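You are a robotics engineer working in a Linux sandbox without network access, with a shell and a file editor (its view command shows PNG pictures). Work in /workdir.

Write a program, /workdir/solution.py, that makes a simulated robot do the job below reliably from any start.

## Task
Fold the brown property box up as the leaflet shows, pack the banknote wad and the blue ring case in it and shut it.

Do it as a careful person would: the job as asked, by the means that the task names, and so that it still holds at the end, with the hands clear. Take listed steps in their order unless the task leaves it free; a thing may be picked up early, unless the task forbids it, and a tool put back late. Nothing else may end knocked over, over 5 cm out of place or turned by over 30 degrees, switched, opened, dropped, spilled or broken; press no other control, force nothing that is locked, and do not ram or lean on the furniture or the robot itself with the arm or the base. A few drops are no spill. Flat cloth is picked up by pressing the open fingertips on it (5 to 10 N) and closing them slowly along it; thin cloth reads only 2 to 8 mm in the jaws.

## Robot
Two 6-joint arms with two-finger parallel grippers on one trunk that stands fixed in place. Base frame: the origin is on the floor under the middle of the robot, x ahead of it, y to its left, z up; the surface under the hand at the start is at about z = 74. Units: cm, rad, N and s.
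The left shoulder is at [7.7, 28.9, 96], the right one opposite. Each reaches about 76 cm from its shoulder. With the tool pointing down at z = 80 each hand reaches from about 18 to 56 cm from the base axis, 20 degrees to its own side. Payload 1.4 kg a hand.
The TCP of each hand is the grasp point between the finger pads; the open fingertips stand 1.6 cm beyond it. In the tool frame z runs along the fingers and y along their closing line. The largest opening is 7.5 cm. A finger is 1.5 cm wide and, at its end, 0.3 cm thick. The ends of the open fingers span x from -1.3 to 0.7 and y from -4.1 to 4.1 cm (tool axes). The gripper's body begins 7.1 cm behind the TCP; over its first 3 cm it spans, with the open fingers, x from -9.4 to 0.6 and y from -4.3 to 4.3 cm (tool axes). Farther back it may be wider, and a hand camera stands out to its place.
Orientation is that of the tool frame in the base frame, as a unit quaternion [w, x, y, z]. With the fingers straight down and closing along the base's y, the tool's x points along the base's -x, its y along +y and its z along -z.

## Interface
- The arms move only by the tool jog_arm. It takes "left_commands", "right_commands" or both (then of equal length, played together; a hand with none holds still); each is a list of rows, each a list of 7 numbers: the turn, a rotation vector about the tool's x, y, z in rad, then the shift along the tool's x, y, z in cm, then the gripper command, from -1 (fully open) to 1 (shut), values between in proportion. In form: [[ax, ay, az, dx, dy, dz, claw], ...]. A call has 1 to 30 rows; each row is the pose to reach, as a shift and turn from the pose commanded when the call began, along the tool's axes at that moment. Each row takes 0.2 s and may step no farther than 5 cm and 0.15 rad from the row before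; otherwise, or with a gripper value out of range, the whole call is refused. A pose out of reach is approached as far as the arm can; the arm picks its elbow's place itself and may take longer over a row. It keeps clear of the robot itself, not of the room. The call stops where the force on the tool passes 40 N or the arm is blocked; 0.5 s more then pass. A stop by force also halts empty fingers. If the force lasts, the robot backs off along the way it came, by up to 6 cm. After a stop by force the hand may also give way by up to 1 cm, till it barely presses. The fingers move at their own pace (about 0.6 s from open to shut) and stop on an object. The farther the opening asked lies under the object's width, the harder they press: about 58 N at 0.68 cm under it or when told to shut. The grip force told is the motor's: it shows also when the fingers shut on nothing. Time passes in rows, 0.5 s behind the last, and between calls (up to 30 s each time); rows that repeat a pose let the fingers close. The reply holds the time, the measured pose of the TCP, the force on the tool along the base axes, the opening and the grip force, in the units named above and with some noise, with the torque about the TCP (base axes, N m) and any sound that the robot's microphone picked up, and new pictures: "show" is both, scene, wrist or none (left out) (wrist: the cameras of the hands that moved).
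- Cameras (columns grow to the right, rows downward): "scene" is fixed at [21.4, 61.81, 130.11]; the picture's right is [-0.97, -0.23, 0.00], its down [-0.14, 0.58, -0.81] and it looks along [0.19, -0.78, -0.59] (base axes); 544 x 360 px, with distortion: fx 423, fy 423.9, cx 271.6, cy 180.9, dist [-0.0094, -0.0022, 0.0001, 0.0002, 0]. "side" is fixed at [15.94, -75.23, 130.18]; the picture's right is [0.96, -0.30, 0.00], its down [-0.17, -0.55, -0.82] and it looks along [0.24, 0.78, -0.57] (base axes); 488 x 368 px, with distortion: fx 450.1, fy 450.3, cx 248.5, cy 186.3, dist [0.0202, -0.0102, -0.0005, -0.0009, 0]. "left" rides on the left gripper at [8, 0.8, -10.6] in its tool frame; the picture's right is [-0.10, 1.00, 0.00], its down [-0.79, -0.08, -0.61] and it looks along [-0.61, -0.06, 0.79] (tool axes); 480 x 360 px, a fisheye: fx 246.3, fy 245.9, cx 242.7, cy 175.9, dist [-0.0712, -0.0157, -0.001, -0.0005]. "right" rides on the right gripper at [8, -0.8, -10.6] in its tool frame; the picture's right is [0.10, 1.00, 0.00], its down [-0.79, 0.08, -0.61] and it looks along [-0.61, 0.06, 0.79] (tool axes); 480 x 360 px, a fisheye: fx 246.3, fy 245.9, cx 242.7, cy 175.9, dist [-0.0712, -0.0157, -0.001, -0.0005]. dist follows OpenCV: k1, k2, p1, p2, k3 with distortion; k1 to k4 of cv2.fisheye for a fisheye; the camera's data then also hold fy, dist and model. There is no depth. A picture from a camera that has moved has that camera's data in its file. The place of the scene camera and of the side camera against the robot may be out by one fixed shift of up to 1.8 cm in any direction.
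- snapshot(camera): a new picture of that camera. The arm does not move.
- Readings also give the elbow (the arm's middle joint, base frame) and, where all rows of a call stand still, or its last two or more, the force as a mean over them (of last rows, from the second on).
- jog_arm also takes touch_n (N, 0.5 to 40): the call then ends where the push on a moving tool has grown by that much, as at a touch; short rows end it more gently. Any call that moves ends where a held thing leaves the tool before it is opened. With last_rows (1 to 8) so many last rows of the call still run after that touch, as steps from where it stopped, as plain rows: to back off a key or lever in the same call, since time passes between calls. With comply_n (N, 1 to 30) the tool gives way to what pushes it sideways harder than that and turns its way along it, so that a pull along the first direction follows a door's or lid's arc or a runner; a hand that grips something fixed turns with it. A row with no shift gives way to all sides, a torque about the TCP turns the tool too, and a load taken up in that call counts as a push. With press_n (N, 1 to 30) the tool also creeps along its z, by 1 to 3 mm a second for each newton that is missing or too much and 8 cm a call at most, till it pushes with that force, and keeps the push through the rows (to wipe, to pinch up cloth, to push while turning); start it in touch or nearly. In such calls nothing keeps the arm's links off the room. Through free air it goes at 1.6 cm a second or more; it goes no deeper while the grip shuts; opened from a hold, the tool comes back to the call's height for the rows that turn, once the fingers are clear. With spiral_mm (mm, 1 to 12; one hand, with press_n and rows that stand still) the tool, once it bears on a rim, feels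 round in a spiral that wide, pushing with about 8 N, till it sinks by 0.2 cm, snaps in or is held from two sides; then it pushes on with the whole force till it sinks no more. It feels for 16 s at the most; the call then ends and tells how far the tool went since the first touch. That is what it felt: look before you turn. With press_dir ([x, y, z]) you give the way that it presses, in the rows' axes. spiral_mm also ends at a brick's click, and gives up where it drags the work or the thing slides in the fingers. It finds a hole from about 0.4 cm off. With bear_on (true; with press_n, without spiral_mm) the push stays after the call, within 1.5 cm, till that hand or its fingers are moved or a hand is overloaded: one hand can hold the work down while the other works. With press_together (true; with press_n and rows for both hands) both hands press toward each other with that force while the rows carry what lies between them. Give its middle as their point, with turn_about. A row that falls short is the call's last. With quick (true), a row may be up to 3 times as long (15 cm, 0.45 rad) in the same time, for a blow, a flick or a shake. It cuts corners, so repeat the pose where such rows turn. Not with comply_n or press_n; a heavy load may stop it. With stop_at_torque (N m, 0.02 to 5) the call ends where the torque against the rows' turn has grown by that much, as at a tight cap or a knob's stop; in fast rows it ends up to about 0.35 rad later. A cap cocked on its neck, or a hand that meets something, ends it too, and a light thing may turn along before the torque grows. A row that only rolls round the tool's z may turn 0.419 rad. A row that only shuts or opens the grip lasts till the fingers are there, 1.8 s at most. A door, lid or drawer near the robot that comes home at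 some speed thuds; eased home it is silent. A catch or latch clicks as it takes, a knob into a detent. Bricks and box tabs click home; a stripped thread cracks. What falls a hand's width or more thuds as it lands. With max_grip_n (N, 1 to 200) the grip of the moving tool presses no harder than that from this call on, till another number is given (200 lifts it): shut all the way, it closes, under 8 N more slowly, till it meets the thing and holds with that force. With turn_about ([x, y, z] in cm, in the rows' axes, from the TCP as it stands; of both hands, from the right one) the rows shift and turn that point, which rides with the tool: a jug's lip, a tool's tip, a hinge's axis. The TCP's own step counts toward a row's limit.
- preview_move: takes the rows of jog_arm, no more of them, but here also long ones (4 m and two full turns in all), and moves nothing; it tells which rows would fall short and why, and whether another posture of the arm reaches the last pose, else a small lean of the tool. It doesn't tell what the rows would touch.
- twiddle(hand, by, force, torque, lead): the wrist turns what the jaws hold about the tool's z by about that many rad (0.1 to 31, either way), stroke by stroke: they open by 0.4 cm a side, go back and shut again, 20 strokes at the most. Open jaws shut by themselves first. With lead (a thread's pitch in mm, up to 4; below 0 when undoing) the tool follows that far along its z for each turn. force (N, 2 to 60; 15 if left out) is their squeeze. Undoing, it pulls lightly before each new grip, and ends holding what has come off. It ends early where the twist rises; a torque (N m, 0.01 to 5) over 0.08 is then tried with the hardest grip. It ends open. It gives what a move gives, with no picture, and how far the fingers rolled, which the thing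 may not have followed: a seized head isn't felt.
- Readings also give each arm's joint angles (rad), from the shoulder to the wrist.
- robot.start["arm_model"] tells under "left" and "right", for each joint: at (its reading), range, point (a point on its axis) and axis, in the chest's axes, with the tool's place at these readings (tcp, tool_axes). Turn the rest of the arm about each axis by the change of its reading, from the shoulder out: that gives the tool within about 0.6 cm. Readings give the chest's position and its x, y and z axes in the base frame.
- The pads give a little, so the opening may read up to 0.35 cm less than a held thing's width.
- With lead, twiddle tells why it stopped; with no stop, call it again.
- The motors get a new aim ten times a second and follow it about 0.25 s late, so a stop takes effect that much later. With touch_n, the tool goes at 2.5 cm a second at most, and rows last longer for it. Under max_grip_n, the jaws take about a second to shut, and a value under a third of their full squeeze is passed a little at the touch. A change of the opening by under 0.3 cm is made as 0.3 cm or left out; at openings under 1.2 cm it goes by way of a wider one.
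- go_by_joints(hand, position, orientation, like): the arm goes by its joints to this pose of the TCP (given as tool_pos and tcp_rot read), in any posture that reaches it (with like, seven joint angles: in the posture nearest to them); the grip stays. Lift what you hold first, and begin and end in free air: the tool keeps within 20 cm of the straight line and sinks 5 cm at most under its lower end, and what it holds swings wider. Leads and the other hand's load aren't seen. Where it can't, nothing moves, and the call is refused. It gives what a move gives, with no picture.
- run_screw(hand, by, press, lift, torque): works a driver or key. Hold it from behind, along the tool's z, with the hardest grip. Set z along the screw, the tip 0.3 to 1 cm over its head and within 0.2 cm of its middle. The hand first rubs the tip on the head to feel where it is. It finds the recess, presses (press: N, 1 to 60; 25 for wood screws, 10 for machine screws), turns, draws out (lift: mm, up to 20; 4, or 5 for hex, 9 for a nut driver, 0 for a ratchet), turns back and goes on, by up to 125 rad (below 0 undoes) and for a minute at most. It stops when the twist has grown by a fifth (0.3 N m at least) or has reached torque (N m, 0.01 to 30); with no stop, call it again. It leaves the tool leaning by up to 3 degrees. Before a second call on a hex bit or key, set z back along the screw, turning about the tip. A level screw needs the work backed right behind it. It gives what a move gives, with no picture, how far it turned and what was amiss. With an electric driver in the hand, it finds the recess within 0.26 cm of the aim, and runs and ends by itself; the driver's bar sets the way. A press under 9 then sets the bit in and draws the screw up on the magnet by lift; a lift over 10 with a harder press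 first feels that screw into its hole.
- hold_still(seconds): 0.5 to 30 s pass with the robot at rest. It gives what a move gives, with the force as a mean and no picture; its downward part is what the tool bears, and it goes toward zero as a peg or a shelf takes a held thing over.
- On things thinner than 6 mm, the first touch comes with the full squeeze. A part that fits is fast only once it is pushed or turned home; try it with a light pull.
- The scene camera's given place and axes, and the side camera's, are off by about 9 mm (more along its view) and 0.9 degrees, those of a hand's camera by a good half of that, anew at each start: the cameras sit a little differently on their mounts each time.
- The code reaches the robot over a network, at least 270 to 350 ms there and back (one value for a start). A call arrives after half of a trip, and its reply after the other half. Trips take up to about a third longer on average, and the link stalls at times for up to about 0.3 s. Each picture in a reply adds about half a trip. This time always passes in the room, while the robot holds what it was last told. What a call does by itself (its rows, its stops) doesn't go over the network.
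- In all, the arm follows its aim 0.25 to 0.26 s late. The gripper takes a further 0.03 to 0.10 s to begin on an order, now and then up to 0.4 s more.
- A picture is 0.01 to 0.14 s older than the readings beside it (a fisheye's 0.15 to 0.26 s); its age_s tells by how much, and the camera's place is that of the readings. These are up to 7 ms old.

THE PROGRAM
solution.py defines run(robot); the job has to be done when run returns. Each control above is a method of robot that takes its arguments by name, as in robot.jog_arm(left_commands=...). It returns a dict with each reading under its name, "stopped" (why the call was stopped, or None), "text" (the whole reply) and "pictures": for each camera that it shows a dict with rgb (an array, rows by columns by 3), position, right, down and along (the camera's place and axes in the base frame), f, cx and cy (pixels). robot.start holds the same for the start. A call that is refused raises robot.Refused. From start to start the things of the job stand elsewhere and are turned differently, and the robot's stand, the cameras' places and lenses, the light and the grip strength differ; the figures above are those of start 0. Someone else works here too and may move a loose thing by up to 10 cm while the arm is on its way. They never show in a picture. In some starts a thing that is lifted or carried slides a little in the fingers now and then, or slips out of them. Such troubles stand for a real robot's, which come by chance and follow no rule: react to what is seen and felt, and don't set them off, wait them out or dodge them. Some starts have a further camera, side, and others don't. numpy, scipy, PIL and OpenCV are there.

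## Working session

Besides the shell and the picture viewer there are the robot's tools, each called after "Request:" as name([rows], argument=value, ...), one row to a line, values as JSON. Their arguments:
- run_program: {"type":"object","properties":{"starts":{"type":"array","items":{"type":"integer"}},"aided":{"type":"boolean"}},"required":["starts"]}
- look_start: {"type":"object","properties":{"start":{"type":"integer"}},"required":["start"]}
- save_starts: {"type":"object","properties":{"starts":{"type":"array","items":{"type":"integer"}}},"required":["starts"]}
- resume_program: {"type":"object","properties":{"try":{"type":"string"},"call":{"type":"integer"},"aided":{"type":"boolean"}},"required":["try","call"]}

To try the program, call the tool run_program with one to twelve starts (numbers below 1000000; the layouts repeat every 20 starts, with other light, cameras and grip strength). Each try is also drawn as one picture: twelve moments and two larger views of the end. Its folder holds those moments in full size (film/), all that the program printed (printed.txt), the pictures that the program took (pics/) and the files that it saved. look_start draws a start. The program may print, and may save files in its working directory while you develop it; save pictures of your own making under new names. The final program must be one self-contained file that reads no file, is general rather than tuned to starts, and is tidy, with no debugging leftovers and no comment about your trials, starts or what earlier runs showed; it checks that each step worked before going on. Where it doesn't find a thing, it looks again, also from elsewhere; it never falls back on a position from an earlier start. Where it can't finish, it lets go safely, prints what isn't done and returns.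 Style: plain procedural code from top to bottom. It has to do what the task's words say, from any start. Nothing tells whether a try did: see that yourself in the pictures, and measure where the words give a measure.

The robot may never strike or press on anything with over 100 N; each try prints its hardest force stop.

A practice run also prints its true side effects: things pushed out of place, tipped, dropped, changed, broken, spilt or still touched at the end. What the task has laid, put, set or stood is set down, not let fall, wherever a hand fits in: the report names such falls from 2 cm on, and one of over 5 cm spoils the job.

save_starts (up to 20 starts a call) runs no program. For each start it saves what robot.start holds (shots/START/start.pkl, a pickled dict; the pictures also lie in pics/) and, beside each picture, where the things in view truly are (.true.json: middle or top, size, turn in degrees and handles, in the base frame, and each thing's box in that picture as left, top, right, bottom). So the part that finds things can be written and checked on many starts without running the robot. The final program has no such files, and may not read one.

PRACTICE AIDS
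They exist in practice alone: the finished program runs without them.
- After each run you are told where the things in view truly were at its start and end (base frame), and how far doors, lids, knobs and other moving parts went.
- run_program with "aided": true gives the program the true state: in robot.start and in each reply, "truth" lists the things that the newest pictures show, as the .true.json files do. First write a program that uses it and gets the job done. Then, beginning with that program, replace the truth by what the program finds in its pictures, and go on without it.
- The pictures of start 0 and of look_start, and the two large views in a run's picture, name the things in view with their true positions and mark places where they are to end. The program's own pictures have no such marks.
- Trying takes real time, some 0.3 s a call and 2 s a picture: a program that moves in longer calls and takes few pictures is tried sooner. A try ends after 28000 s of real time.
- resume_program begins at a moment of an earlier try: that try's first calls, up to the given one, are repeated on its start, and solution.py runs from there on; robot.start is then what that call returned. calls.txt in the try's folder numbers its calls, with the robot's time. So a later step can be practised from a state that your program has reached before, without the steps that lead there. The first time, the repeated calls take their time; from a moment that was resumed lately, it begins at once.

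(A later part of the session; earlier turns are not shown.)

View /workdir/v/all_scene.png

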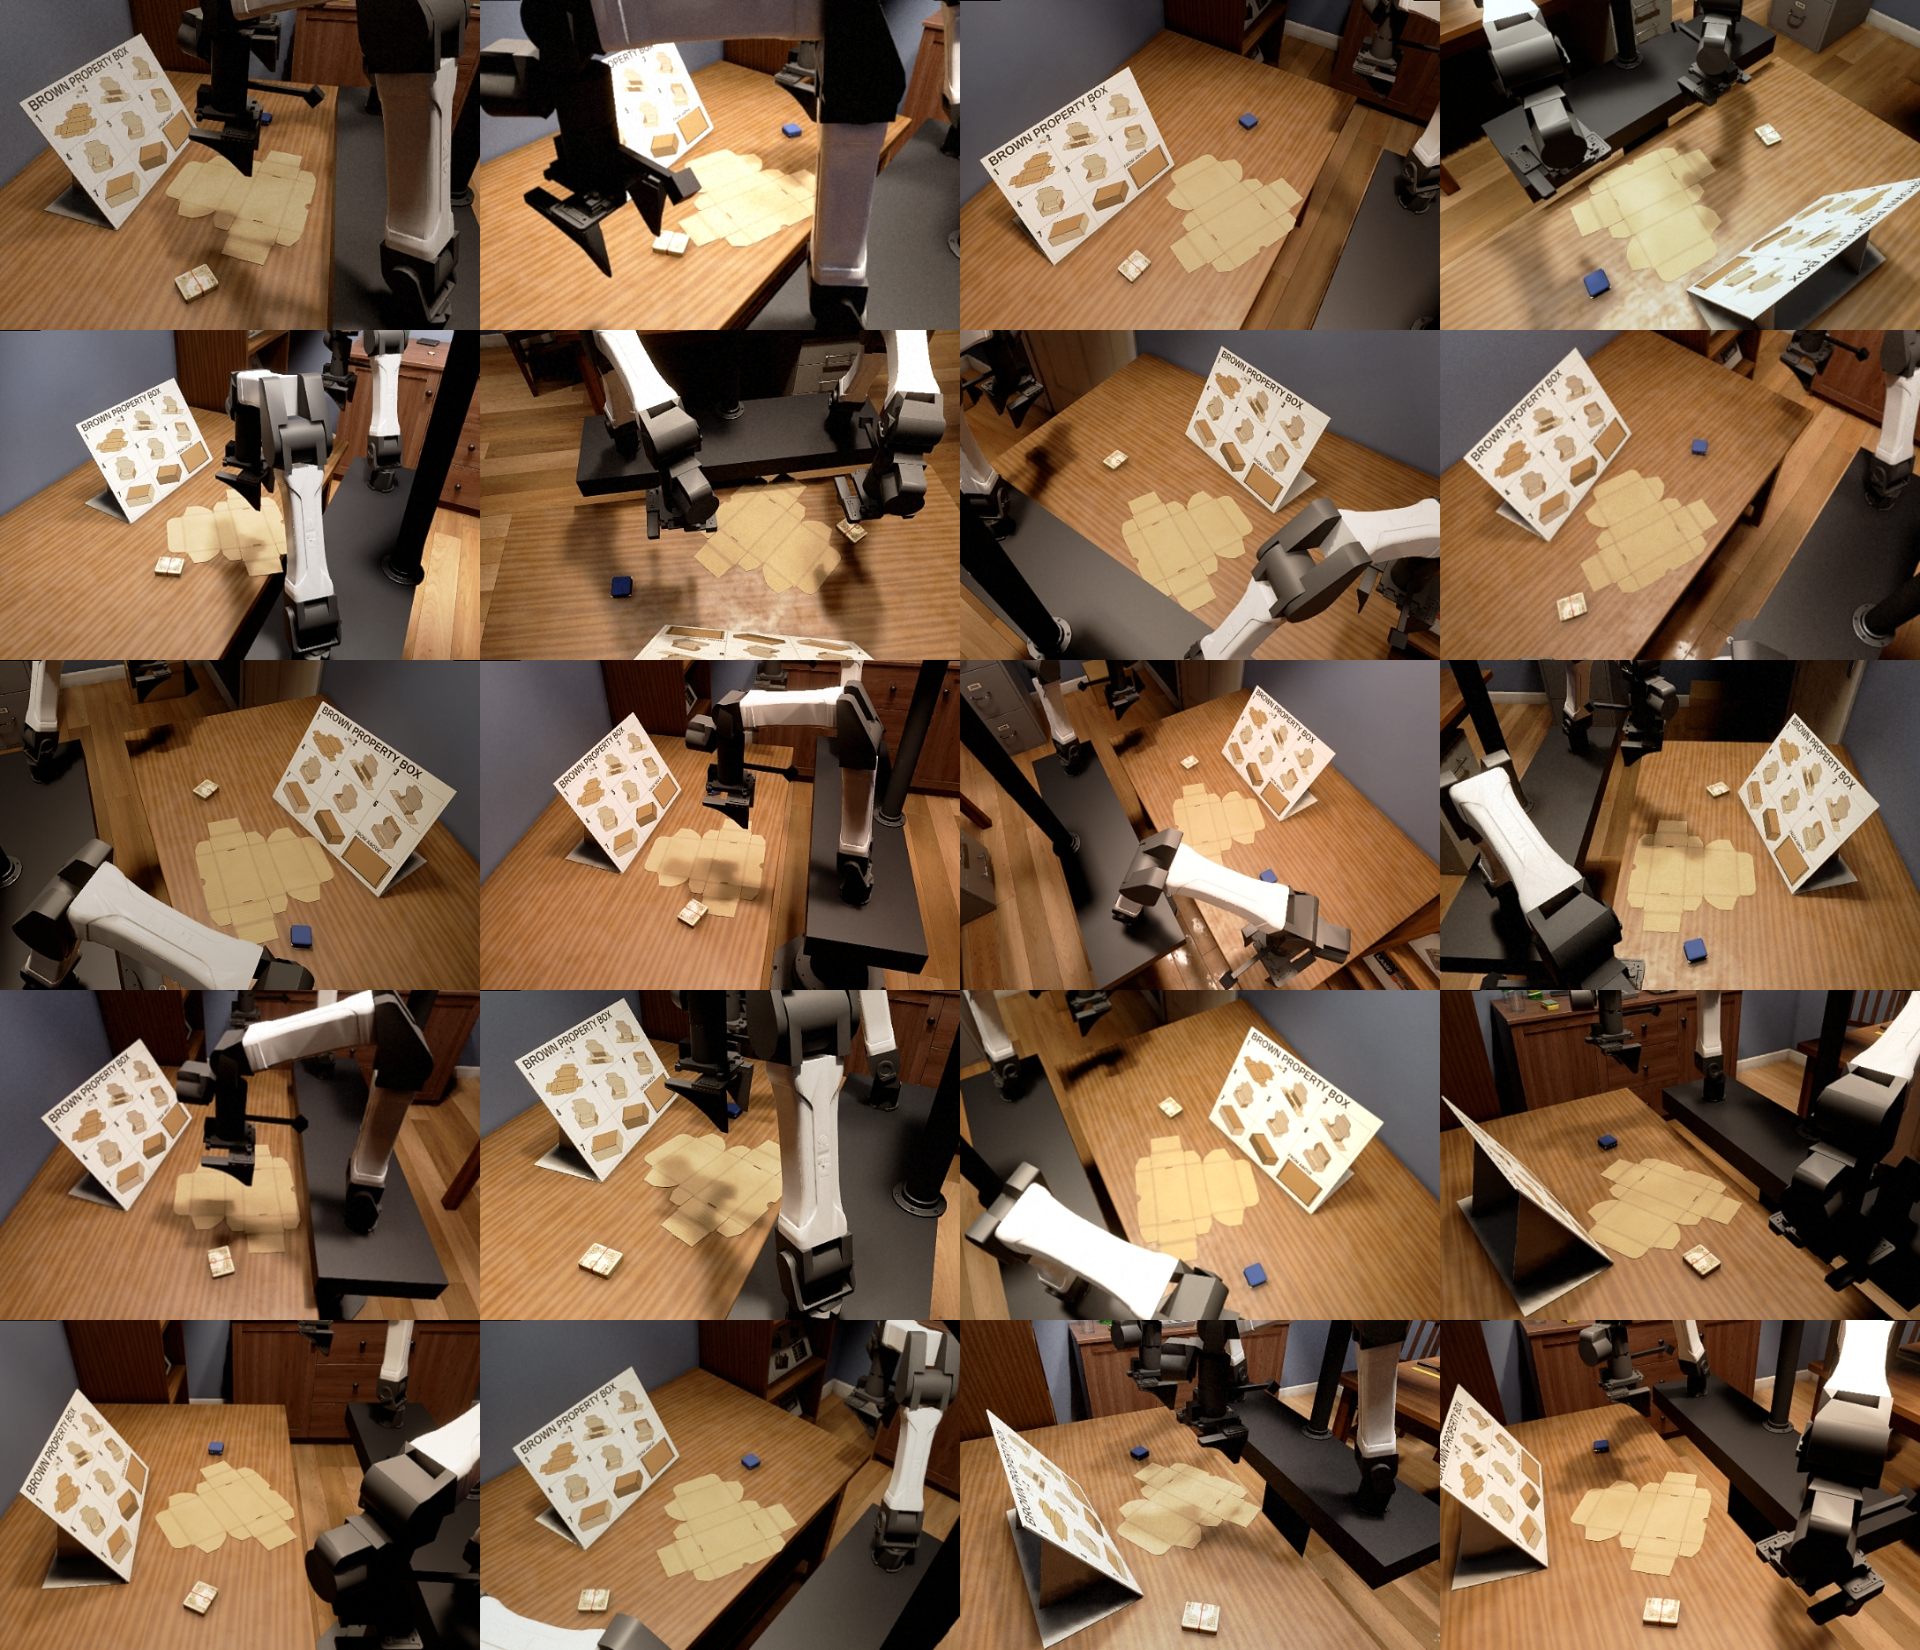

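```bash
cd /workdir; cat > solution.py <<'E'
import numpy as np, json, pickle
from scipy.spatial.transform import Rotation as Rot
def qm(q): return Rot.from_quat([q[1],q[2],q[3],q[0]]).as_matrix()
def run(robot):
    s=robot.start
    print([k for k in s])
    print(json.dumps(s.get('truth'))[:6000])
    P={h:np.array(s[h+'_tool_pos']) for h in('left','right')}
    R={h:qm(s[h+'_tcp_rot']) for h in('left','right')}
    def mv(h,p,r,g=-1,**kw):
        rv=Rot.from_matrix(R[h].T@r).as_rotvec(); d=R[h].T@(np.array(p)-P[h])
        n=int(max(np.linalg.norm(rv)/0.1,np.linalg.norm(d)/3,1))+1
        rows=[list(rv*k/n)+list(d*k/n)+[g] for k in range(1,n+1)]
        rows+=[rows[-1]]*2
        o=robot.jog_arm(**{h+'_commands':rows},**kw)
        P[h]=np.array(p,float);R[h]=r
        print(h,p,o['text'])
        return o
    D=np.diag([-1.,1,-1])
    mv('right',[30,-40,100],D,show='scene')
    mv('left',[40,-6,104],Rot.from_euler('y',-20,degrees=True).as_matrix()@D,show='both')
    o=mv('left',[47,-7,100],Rot.from_euler('y',-35,degrees=True).as_matrix()@D,show='both')
    o=mv('left',[55,-7,100],Rot.from_euler('y',-25,degrees=True).as_matrix()@D,show='wrist')
    o=mv('left',[54,-7,92],Rot.from_euler('y',-25,degrees=True).as_matrix()@D,show='wrist')
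    o=mv('left',[45,-5,100],Rot.from_euler('y',15,degrees=True).as_matrix()@D,show='both')
    print(json.dumps(o.get('truth')))
    o=mv('left',[35,-5,95],D,g=1,show='both')
    o=robot.snapshot(camera='side')
    print(o.keys(), o['text'])
E
```

```text
(no output)
```

Request:
run_program(starts=[0], aided=true)

```text
start 0: the program ran to its end; ended at 15 s after 8 calls; force stops 0; side effects: none; picture: runs/002_start0/film.png
truly, at the start (base frame, cm): brown property box middle [30.4, -4.3, 74.1], turned -96.0 degrees; banknote wad middle [39.2, 22.2, 74.9], turned 134.0 degrees; brown property box inside top [30.8, -4.4, 74.2], turned -96.0 degrees; blue ring case middle [37.3, -38.3, 75.2], turned 83.0 degrees; brown property box left wall top middle [31.9, 9.4, 74.1], turned to -0.0 degrees (shut 90.0, open 0.0); brown property box left inner wall middle [32.2, 12.0, 74.1], turned to -0.0 degrees (shut 90.0, open 0.0); brown property box left outer wall middle [31.6, 6.7, 74.1], turned to -0.0 degrees (shut 90.0, open 0.0); brown property box left front ear middle [24.4, 6.8, 74.1], turned to -0.0 degrees (shut 90.0, open 0.0); brown property box left back ear middle [38.7, 5.2, 74.1], turned to 0.0 degrees (shut 90.0, open 0.0); brown property box right inner wall middle [28.5, -20.7, 74.1], turned to -0.0 degrees (shut 90.0, open 0.0); brown property box right wall top middle [28.8, -18.1, 74.1], turned to -0.0 degrees (shut 90.0, open 0.0); brown property box left lid wing middle [46.1, 3.5, 74.1], turned to 0.0 degrees (shut 90.0, open 0.0); brown property box front wall middle [23.1, -3.5, 74.1], turned to 0.0 degrees (shut 90.0, open 0.0); brown property box right back ear middle [36.3, -15.5, 74.1], turned to 0.0 degrees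 (shut 90.0, open 0.0); brown property box right outer wall middle [29.1, -15.4, 74.1], turned to -0.0 degrees (shut 90.0, open 0.0); brown property box back wall middle [37.7, -5.2, 74.1], turned to -0.0 degrees (shut 90.0, open 0.0)
truly, at the end (base frame, cm): brown property box middle [30.4, -4.3, 74.1], turned -96.0 degrees; banknote wad middle [39.2, 22.2, 74.9], turned 134.0 degrees; brown property box inside top [30.8, -4.4, 74.2], turned -96.0 degrees; blue ring case middle [37.3, -38.3, 75.2], turned 83.0 degrees; brown property box back wall middle [37.7, -5.2, 74.1], turned to -0.0 degrees (shut 90.0, open 0.0); brown property box left back ear middle [38.7, 5.2, 74.1], turned to 0.0 degrees (shut 90.0, open 0.0); brown property box left outer wall middle [31.6, 6.7, 74.1], turned to -0.0 degrees (shut 90.0, open 0.0); brown property box left wall top middle [31.9, 9.4, 74.1], turned to -0.0 degrees (shut 90.0, open 0.0); brown property box front wall middle [23.1, -3.5, 74.1], turned to 0.0 degrees (shut 90.0, open 0.0); brown property box left front ear middle [24.4, 6.8, 74.1], turned to -0.0 degrees (shut 90.0, open 0.0); brown property box lid middle [44.9, -6.0, 74.1], turned to -0.0 degrees (shut 90.0, open 0.0); brown property box left inner wall middle [32.2, 12.0, 74.1], turned to -0.0 degrees (shut 90.0, open 0.0); brown property box left lid wing middle [46.1, 3.5, 74.1], turned to 0.0 degrees (shut 90.0, open 0.0); brown property box right back ear middle [36.3, -15.5, 74.1], turned to 0.0 degrees (shut 90.0, open 0.0); brown property box right outer wall middle [29.1, -15.4, 74.1], turned to -0.0 degrees (shut 90.0, open 0.0); brown property box right front ear middle [22.1, -13.9, 74.1], turned to -0.0 degrees (shut 90.0, open 0.0)
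truly, parts that move: brown property box left wall top turns from 90 (shut) to 0 (open) degrees: -0 at the start, -0 to -0 on the way, -0 at the end; brown property box left inner wall turns from 90 (shut) to 0 (open) degrees: -0 at the start, -0 to -0 on the way, -0 at the end; brown property box left outer wall turns from 90 (shut) to 0 (open) degrees: -0 at the start, -0 to -0 on the way, -0 at the end; brown property box left front ear turns from 90 (shut) to 0 (open) degrees: -0 at the start, -0 to -0 on the way, -0 at the end; brown property box left back ear turns from 90 (shut) to 0 (open) degrees: 0 at the start, 0 to 0 on the way, 0 at the end; brown property box right inner wall turns from 90 (shut) to 0 (open) degrees: -0 at the start, -0 to -0 on the way, -0 at the end; brown property box right wall top turns from 90 (shut) to 0 (open) degrees: -0 at the start, -0 to -0 on the way, -0 at the end; brown property box left lid wing turns from 90 (shut) to 0 (open) degrees: 0 at the start, 0 to 0 on the way, 0 at the end
dles": [[53.2, -6.9, 74.1]], "moves": "turns", "axis": [-0.11, -0.99, 0.0], "pivot": [49.6, -6.5, 74.1], "now": -0.0, "shut_open": [90.0, 0.0]}, {"name": "brown property box left outer wall", "centre": [31.6, 6.7, 74.1], "moves": "turns", "axis": [0.99, -0.11, 0.0], "pivot": [31.3, 4.2, 74.1], "now": -0.0, "shut_open": [90.0, 0.0]}, {"name": "brown property box right lid wing", "centre": [43.9, -15.5, 74.1], "handles": [[44.8, -17.2, 74.1]], "moves": "turns", "axis": [-0.99, 0.11, 0.0], "pivot": [43.9, -13.7, 74.1], "now": 0.0, "shut_open": [90.0, 0.0]}, {"name": "brown property box left wall top", "centre": [31.9, 9.4, 74.1], "moves": "turns", "axis": [0.99, -0.11, 0.0], "pivot": [31.9, 9.2, 74.1], "now": -0.0, "shut_open": [90.0, 0.0]}, {"name":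 "brown property box right back ear", "centre": [36.3, -15.5, 74.1], "handles": [[35.8, -17.0, 74.1]], "moves": "turns", "axis": [-0.99, 0.11, 0.0], "pivot": [36.8, -13.5, 74.1], "now": 0.0, "shut_open": [90.0, 0.0]}, {"name": "brown property box left inner wall", "centre": [32.2, 12.0, 74.1], "handles": [[32.4, 13.7, 74.1]], "moves": "turns", "axis": [0.99, -0.11, 0.0], "pivot": [31.9, 9.6, 74.1], "now": -0.0, "shut_open": [90.0, 0.0]}, {"name": "brown property box right outer wall", "centre": [29.1, -15.4, 74.1], "moves": "turns", "axis": [-0.99, 0.11, 0.0], "pivot": [29.4, -12.9, 74.1], "now": -0.0, "shut_open": [90.0, 0.0]}, {"name": "brown property box front wall", "centre": [23.1, -3.5, 74.1], "moves": "turns", "axis": [0.11, 0.99, 0.0], "pivot": [25.5, -3.8, 74.1], "now": 0.0, "shut_open": [90.0, 0.0]}]
left [35, -5, 95] t: 14.2
left_tool_pos: [34.1, 0.11, 82.48]
left_tcp_rot: [0.157, 0.006, 0.988, 0.006]
left_force: [0.4, 0.7, -1.5]
left_mean force: [1.91, -2.67, -1.74]
left_ft_torque: [-0.03, 0.05, -0.07]
left_finger_gap: 0.0
left_finger_force: 41.8
left_joint angles: [0.838, 0.578, 0.0, 1.695, 0.661, 1.812, 0.801]
left_elbow: [17.0, 17.8, 118.1]
right_tool_pos: [29.67, -39.9, 99.87]
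right_tcp_rot: [-0.003, 0.002, 1.0, -0.003]
right_force: [-3.0, 0.8, -2.0]
right_mean force: [-2.95, 1.87, -1.73]
right_ft_torque: [0.0, 0.0, -0.08]
right_finger_gap: 7.49
right_finger_force: 0.1
right_joint angles: [-0.337, 0.105, 0.0, 1.642, 1.4, 1.578, -0.333]
right_elbow: [10.49, -31.58, 122.32]
left joints allow a turn about the tool's z of: [2.967, -1.222]
chest position: [-0.02, 0.0, 96.0]
chest axes: [[1.0, 0.0, 0.0], [0.0, 1.0, 0.0], [0.0, 0.0, 1.0]]
dict_keys(['stopped', 'text', 'taken', 'truth', 'pictures']) taken
```

```bash
cd /workdir; ls runs runs/002_start0 runs/002_start0/*/; cat runs/002_start0/calls.txt; grep -v '^\[{' runs/002_start0/printed.txt | grep -v '^right_\|^chest' | cut -c1-600
```

```text
runs:
002_start0

runs/002_start0:
calls.txt
film
film.png
pics
printed.txt
solution.py

runs/002_start0/film/:
00_0s.png
01_2s.png
02_2s.png
03_4s.png
04_4s.png
05_7s.png
06_7s.png
07_12s.png
08_12s.png
09_14s.png
10_14s.png
11_15s.png

runs/002_start0/pics/:
000_left.json
000_left.png
000_right.json
000_right.png
000_scene.json
000_scene.png
000_side.json
000_side.png
001_scene.json
001_scene.png
002_left.json
002_left.png
002_scene.json
002_scene.png
003_left.json
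003_left.png
003_scene.json
003_scene.png
004_left.json
004_left.png
005_left.json
005_left.png
006_left.json
006_left.png
006_scene.json
006_scene.png
007_left.json
007_left.png
007_scene.json
007_scene.png
008_side.json
008_side.png
1 2.5 s jog_arm
2 4.5 s jog_arm
3 6.6 s jog_arm
4 8.1 s jog_arm
5 10.1 s jog_arm
6 11.9 s jog_arm
7 14.2 s jog_arm
8 14.8 s snapshot
['stopped', 'text', 't', 'left_tool_pos', 'left_tcp_rot', 'left_force', 'left_ft_torque', 'left_finger_gap', 'left_finger_force', 'left_joint angles', 'left_elbow', 'right_tool_pos', 'right_tcp_rot', 'right_force', 'right_ft_torque', 'right_finger_gap', 'right_finger_force', 'right_joint angles', 'right_elbow', 'chest position', 'chest axes', 'truth', 'pictures', 'arm_model']
right [30, -40, 100] t: 2.5
left_tool_pos: [31.82, 10.7, 95.16]
left_tcp_rot: [0.003, 0.001, 1.0, 0.004]
left_force: [1.4, 0.8, -0.3]
left_mean force: [-0.67, 0.42, -0.36]
left_ft_torque: [0.0, -0.02, 0.0]
left_finger_gap: 7.49
left_finger_force: 0.0
left_joint angles: [0.572, 0.333, 0.0, 1.545, 1.262, 1.58, 0.572]
left_elbow: [15.01, 24.2, 120.9]
right joints allow a turn about the tool's z of: [2.443, -1.745]
left [40, -6, 104] t: 4.5
left_tool_pos: [37.22, -0.26, 101.35]
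left_tcp_rot: [0.121, 0.002, 0.993, -0.007]
left_force: [-1.8, 2.1, -1.5]
left_ft_torque: [-0.04, 0.03, -0.09]
left_finger_gap: 7.49
left_finger_force: 0.2
left_joint angles: [0.761, 0.688, 0.0, 0.74, 1.527, 1.726, 0.744]
left_elbow: [19.6, 17.1, 116.4]
left hand out of reach, approached as far as the arm can: row 5 (row 5: joint 4 at its end (1 is at the shoulder); short by 1.1 cm and 0.017 rad)
left joints allow a turn about the tool's z of: [0.0, -1.222]
left [47, -7, 100] t: 6.6
left_tool_pos: [43.53, -1.65, 96.12]
left_tcp_rot: [0.241, -0.002, 0.971, -0.002]
left_force: [2.7, -3.5, 1.5]
left_mean force: [1.81, -2.63, 1.57]
left_ft_torque: [-0.08, 0.06, 0.01]
left_finger_gap: 7.49
left_finger_force: 0.1
left_joint angles: [0.754, 0.67, 0.0, 1.018, 1.084, 1.894, 0.696]
left_elbow: [19.4, 17.39, 116.71]
left joints allow a turn about the tool's z of: [2.793, -1.396]
left [55, -7, 100] t: 8.1
left_tool_pos: [47.98, -1.47, 96.91]
left_tcp_rot: [0.216, -0.005, 0.976, -0.009]
left_force: [0.3, -0.7, 1.4]
left_ft_torque: [0.01, -0.03, 0.08]
left_finger_gap: 7.49
left_finger_force: 0.0
left_joint angles: [0.675, 1.026, 0.0, 0.33, 1.426, 1.826, 0.637]
left_elbow: [25.19, 14.62, 109.7]
left hand out of reach, approached as far as the arm can: row 2 (row 2: the arm can't take that pose from this posture; short by 1.3 cm and 0.035 rad)
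left joints allow a turn about the tool's z of: [0.0, -1.396]
left [54, -7, 92] t: 10.1
left_tool_pos: [46.32, -0.88, 86.41]
left_tcp_rot: [0.191, 0.005, 0.982, 0.01]
left_force: [3.8, -3.1, -1.0]
left_mean force: [5.92, -4.66, -0.64]
left_ft_torque: [0.04, 0.01, -0.02]
left_finger_gap: 7.49
left_finger_force: 0.1
left_joint angles: [0.686, 0.864, 0.0, 1.049, 0.935, 1.824, 0.637]
left_elbow: [23.09, 16.01, 113.1]
left joints allow a turn about the tool's z of: [2.793, -1.396]
left [45, -5, 100] t: 11.9
left_tool_pos: [42.52, -0.5, 92.37]
left_tcp_rot: [0.053, 0.003, 0.999, -0.007]
left_force: [-0.4, -1.4, 1.0]
left_ft_torque: [0.04, -0.07, -0.01]
left_finger_gap: 7.49
left_finger_force: 0.1
left_joint angles: [0.658, 1.025, 0.0, 0.503, 1.52, 1.625, 0.651]
left_elbow: [25.39, 14.99, 109.7]
left hand out of reach, approached as far as the arm can: row 4 (row 4: joint 4 at its end (1 is at the shoulder); short by 1.2 cm and 0.07 rad)
left joints allow a turn about the tool's z of: [0.0, -1.396]
left [35, -5, 95] t: 14.2
left_tool_pos: [34.1, 0.11, 82.48]
left_tcp_rot: [0.157, 0.006, 0.988, 0.006]
left_force: [0.4, 0.7, -1.5]
left_mean force: [1.91, -2.67, -1.74]
left_ft_torque: [-0.03, 0.05, -0.07]
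left_finger_gap: 0.0
left_finger_force: 41.8
left_joint angles: [0.838, 0.578, 0.0, 1.695, 0.661, 1.812, 0.801]
left_elbow: [17.0, 17.8, 118.1]
left joints allow a turn about the tool's z of: [2.967, -1.222]
dict_keys(['stopped', 'text', 'taken', 'truth', 'pictures']) taken
```

View /workdir/runs/002_start0/film.png

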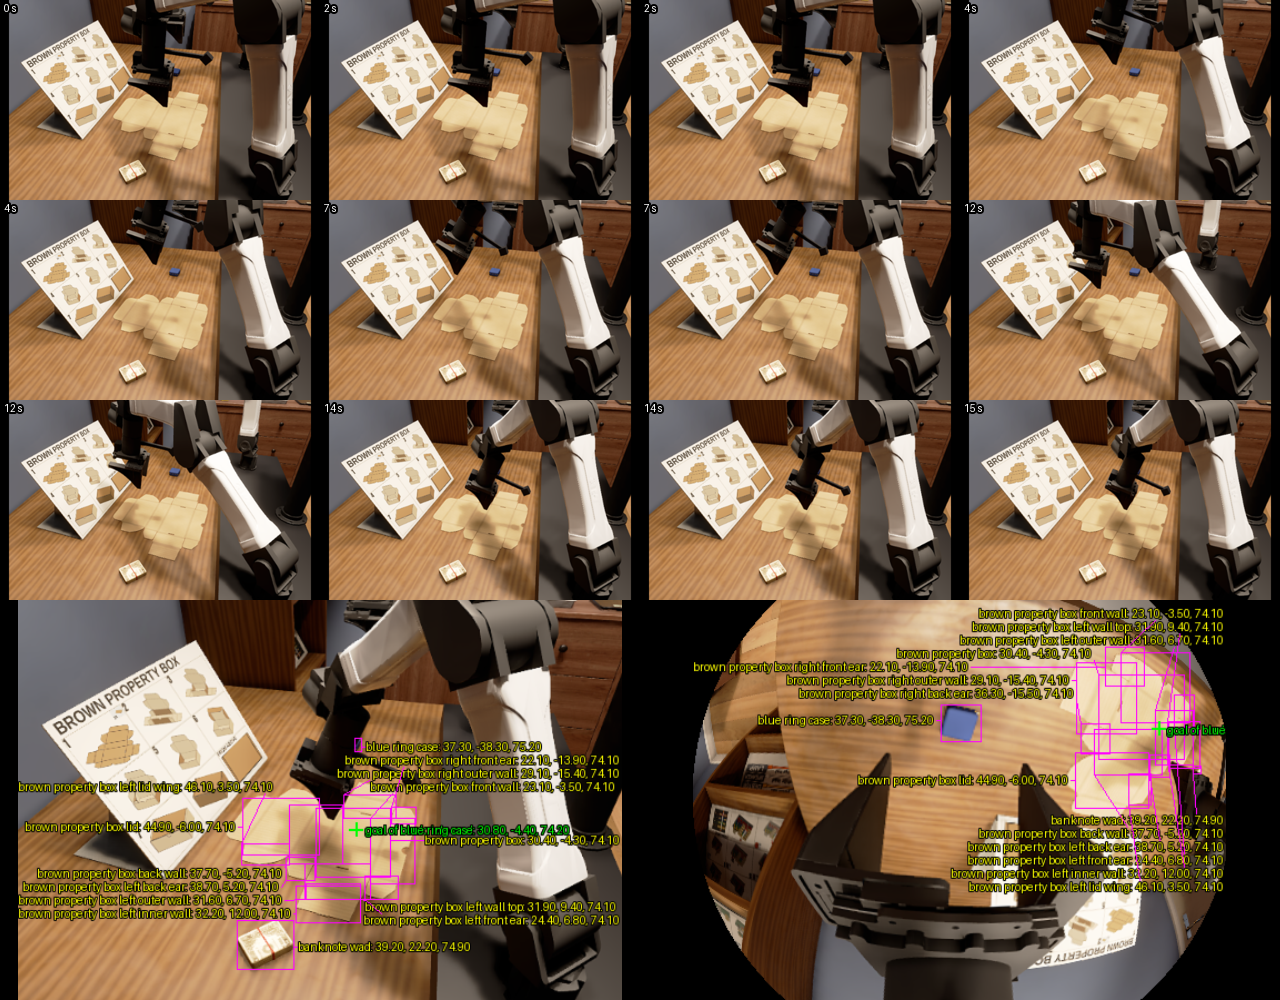

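```bash
cd /workdir; cat > mont.py <<'E'
import sys,cv2,numpy as np
# usage: mont.py out cols scale files...
out,cols,sc=sys.argv[1],int(sys.argv[2]),float(sys.argv[3])
ims=[]
for f in sys.argv[4:]:
    crop=None
    if ':' in f:
        f,c=f.split(':');crop=list(map(int,c.split(',')))
    im=cv2.imread(f)
    if crop: im=im[crop[1]:crop[3],crop[0]:crop[2]]
    im=cv2.resize(im,None,fx=sc,fy=sc,interpolation=cv2.INTER_CUBIC if sc>1 else cv2.INTER_AREA)
    cv2.putText(im,f.split('/')[-1][:-4],(3,14),0,0.5,(0,255,255),1)
    ims.append(im)
H=max(i.shape[0] for i in ims);W=max(i.shape[1] for i in ims)
rows=(len(ims)+cols-1)//cols
M=np.zeros((rows*H,cols*W,3),np.uint8)
for k,i in enumerate(ims): M[k//cols*H:k//cols*H+i.shape[0],k%cols*W:k%cols*W+i.shape[1]]=i
cv2.imwrite(out,M)
E
python3 mont.py v/a.png 2 1.5 runs/002_start0/pics/00[4567]_left.png
python3 - <<'E'
import cv2,numpy as np
im=cv2.imread('/workdir/shots/17/pics/000_scene.png')
im2=cv2.imread('/workdir/runs/002_start0/film/00_0s.png');print(im2.shape)
s=im2.shape[1]/1632
src=np.float32([[68,338],[480,110],[668,420],[398,752]])*s
H=cv2.getPerspectiveTransform(src,np.float32([[0,0],[1200,0],[1200,1000],[0,1000]]))
cv2.imwrite('/workdir/v/leaf.png',cv2.warpPerspective(im2,H,(1200,1000),flags=cv2.INTER_CUBIC))
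E
```

```text
(400, 640, 3)
```

View /workdir/v/a.png

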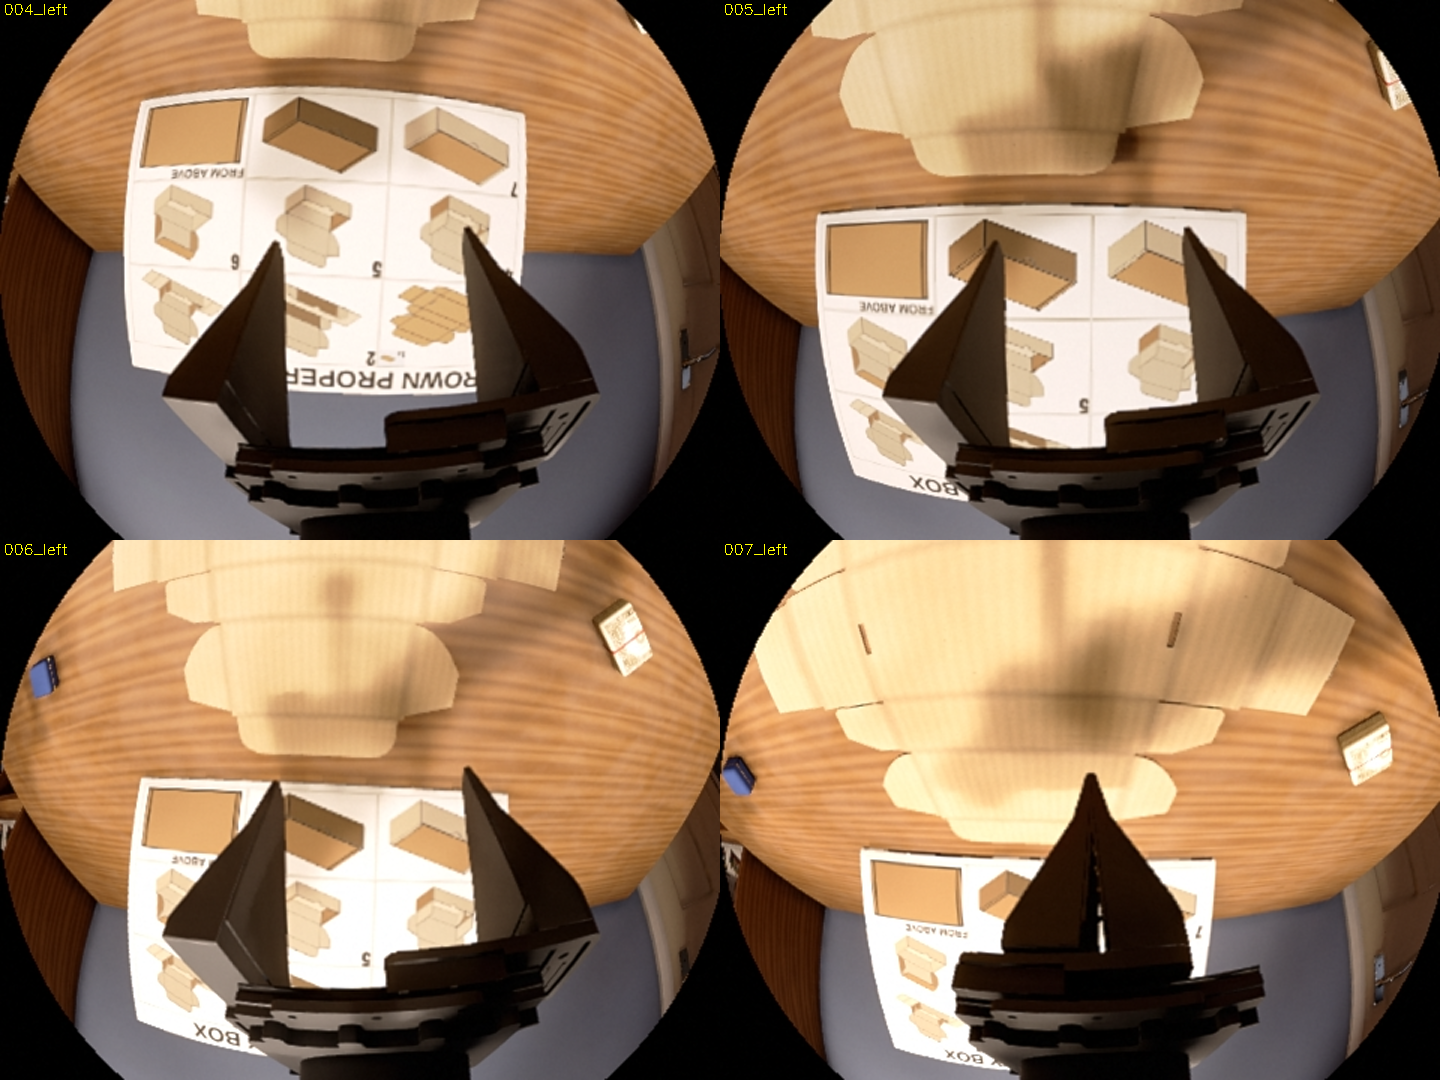

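View /workdir/v/leaf.png

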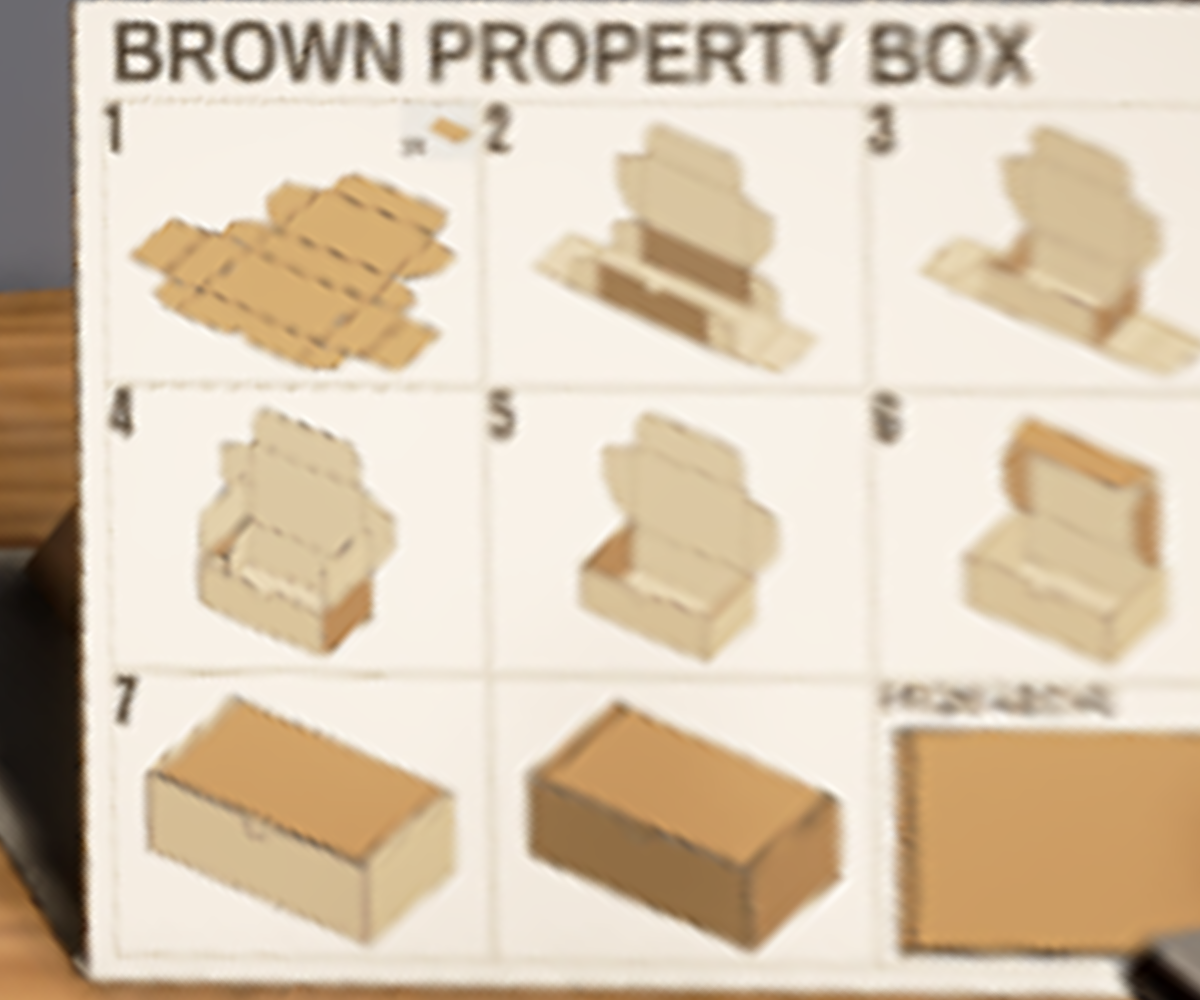

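```bash
cd /workdir; cat > geo.py <<'E'
import json,glob,numpy as np,collections
acc=collections.defaultdict(list)
def add(L):
    T={t['name']:t for t in L}
    b=T['brown property box'];c=np.array(b['centre'][:2])
    l=T.get('brown property box left inner wall');r=T.get('brown property box right inner wall')
    if l and r:
        d=np.array(l['centre'][:2])-r['centre'][:2];a=np.arctan2(d[1],d[0])-np.pi/2
    else: return
    R=np.array([[np.cos(a),-np.sin(a)],[np.sin(a),np.cos(a)]])
    for n,t in T.items():
        if 'moves' in t:
            acc[n].append(np.r_[R.T@(np.array(t['centre'][:2])-c),R.T@(np.array(t['pivot'][:2])-c),R.T@(np.array(t['handles'][0][:2])-c) if 'handles' in t else [0,0]])
for s in range(20):
    add(sum([json.load(open(f))['things'] for f in glob.glob(f'shots/{s}/pics/*.true.json')],[]))
for l in open('runs/002_start0/printed.txt'):
    if l.startswith('[{'):
        try:
            L=json.loads(l);print(len(L),[t['name'][19:] for t in L]);add(L+json.load(open('shots/0/pics/000_scene.true.json'))['things'])
        except Exception as e: print(e)
for n,v in sorted(acc.items()): print(n[19:].ljust(20),len(v),np.round(np.mean(v,0),2))
E
python3 geo.py
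cat > cam.py <<'E'
import numpy as np,cv2
def project(c,P):
    P=np.asarray(P,float)-np.array(c['position'])
    x=P@np.array(c['right']);y=P@np.array(c['down']);z=P@np.array(c['along'])
    k=c['dist']
    if c['model']=='fisheye':
        r=np.hypot(x,y)+1e-12;t=np.arctan2(r,z);t2=t*t
        d=t*(1+t2*(k[0]+t2*(k[1]+t2*(k[2]+t2*k[3]))))
        u,v=d*x/r,d*y/r
    else:
        a,b=x/z,y/z;r2=a*a+b*b;q=1+r2*(k[0]+r2*(k[1]+r2*k[4]))
        u=a*q+2*k[2]*a*b+k[3]*(r2+2*a*a);v=b*q+k[2]*(r2+2*b*b)+2*k[3]*a*b
    return np.stack([c['f']*u+c['cx'],c['fy']*v+c['cy']],-1)
E
python3 - <<'E'
import pickle,numpy as np,cv2,sys
sys.path.insert(0,'/workdir')
from cam import *
d=pickle.load(open('/workdir/shots/0/start.pkl','rb'))
c=d['pictures']['side']
a=np.radians(-6.4);S=28
u,v=np.meshgrid(np.arange(-22,22,1/S),np.arange(28,-16,-1/S))
X=30.4+v*np.cos(a)+u*np.sin(a);Y=-4.35+v*np.sin(a)-u*np.cos(a)
px=project(c,np.stack([X,Y,X*0+74.15],-1)).astype(np.float32)
im=cv2.remap(c['rgb'][...,::-1].copy(),px[...,0],px[...,1],cv2.INTER_CUBIC)
cv2.imwrite('/workdir/v/a.png',im)
E
```

```text
16 ['', '', 'inside', '', 'left wall top', 'left inner wall', 'left outer wall', 'left front ear', 'left back ear', 'right inner wall', 'right wall top', 'left lid wing', 'front wall', 'right back ear', 'right outer wall', 'back wall']
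16 ['', '', 'inside', '', 'lid', 'left lid wing', 'back wall', 'left back ear', 'tuck flap', 'left outer wall', 'right lid wing', 'left wall top', 'right back ear', 'left inner wall', 'right outer wall', 'front wall']
back wall            7 [ 7.38 -0.02  4.86 -0.    0.    0.  ]
front wall           7 [-7.32  0.   -4.87 -0.03  0.    0.  ]
left back ear        6 [ 7.18 10.38  7.36  8.33  6.81 11.98]
left front ear       9 [-7.2  10.39 -7.44  8.32 -6.84 11.93]
left inner wall      10 [-2.000e-02  1.647e+01 -3.000e-02  1.402e+01 -1.000e-02  1.817e+01]
left lid wing        6 [14.74  9.55 14.47  7.78 15.7  11.16]
left outer wall      7 [-0.02 11.1  -0.03  8.56  0.    0.  ]
left wall top        8 [-1.000e-02  1.381e+01 -3.000e-02  1.358e+01  0.000e+00  0.000e+00]
lid                  3 [14.59 -0.03  9.86  0.02  0.    0.  ]
right back ear       7 [  7.15 -10.44   7.4   -8.37   6.79 -12.01]
right front ear      3 [ -7.14 -10.46  -7.38  -8.37  -6.82 -12.02]
right inner wall     10 [ -0.02 -16.5    0.   -14.07   0.04 -18.19]
right lid wing       4 [ 14.71  -9.61  14.52  -7.8   15.74 -11.2 ]
right outer wall     8 [ 1.000e-02 -1.111e+01 -1.000e-02 -8.630e+00  0.000e+00  0.000e+00]
right wall top       9 [ 0.000e+00 -1.384e+01  1.000e-02 -1.358e+01  0.000e+00  0.000e+00]
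tuck flap            1 [ 2.143e+01  1.000e-02  1.933e+01 -3.000e-02  2.295e+01 -2.000e-02]
```

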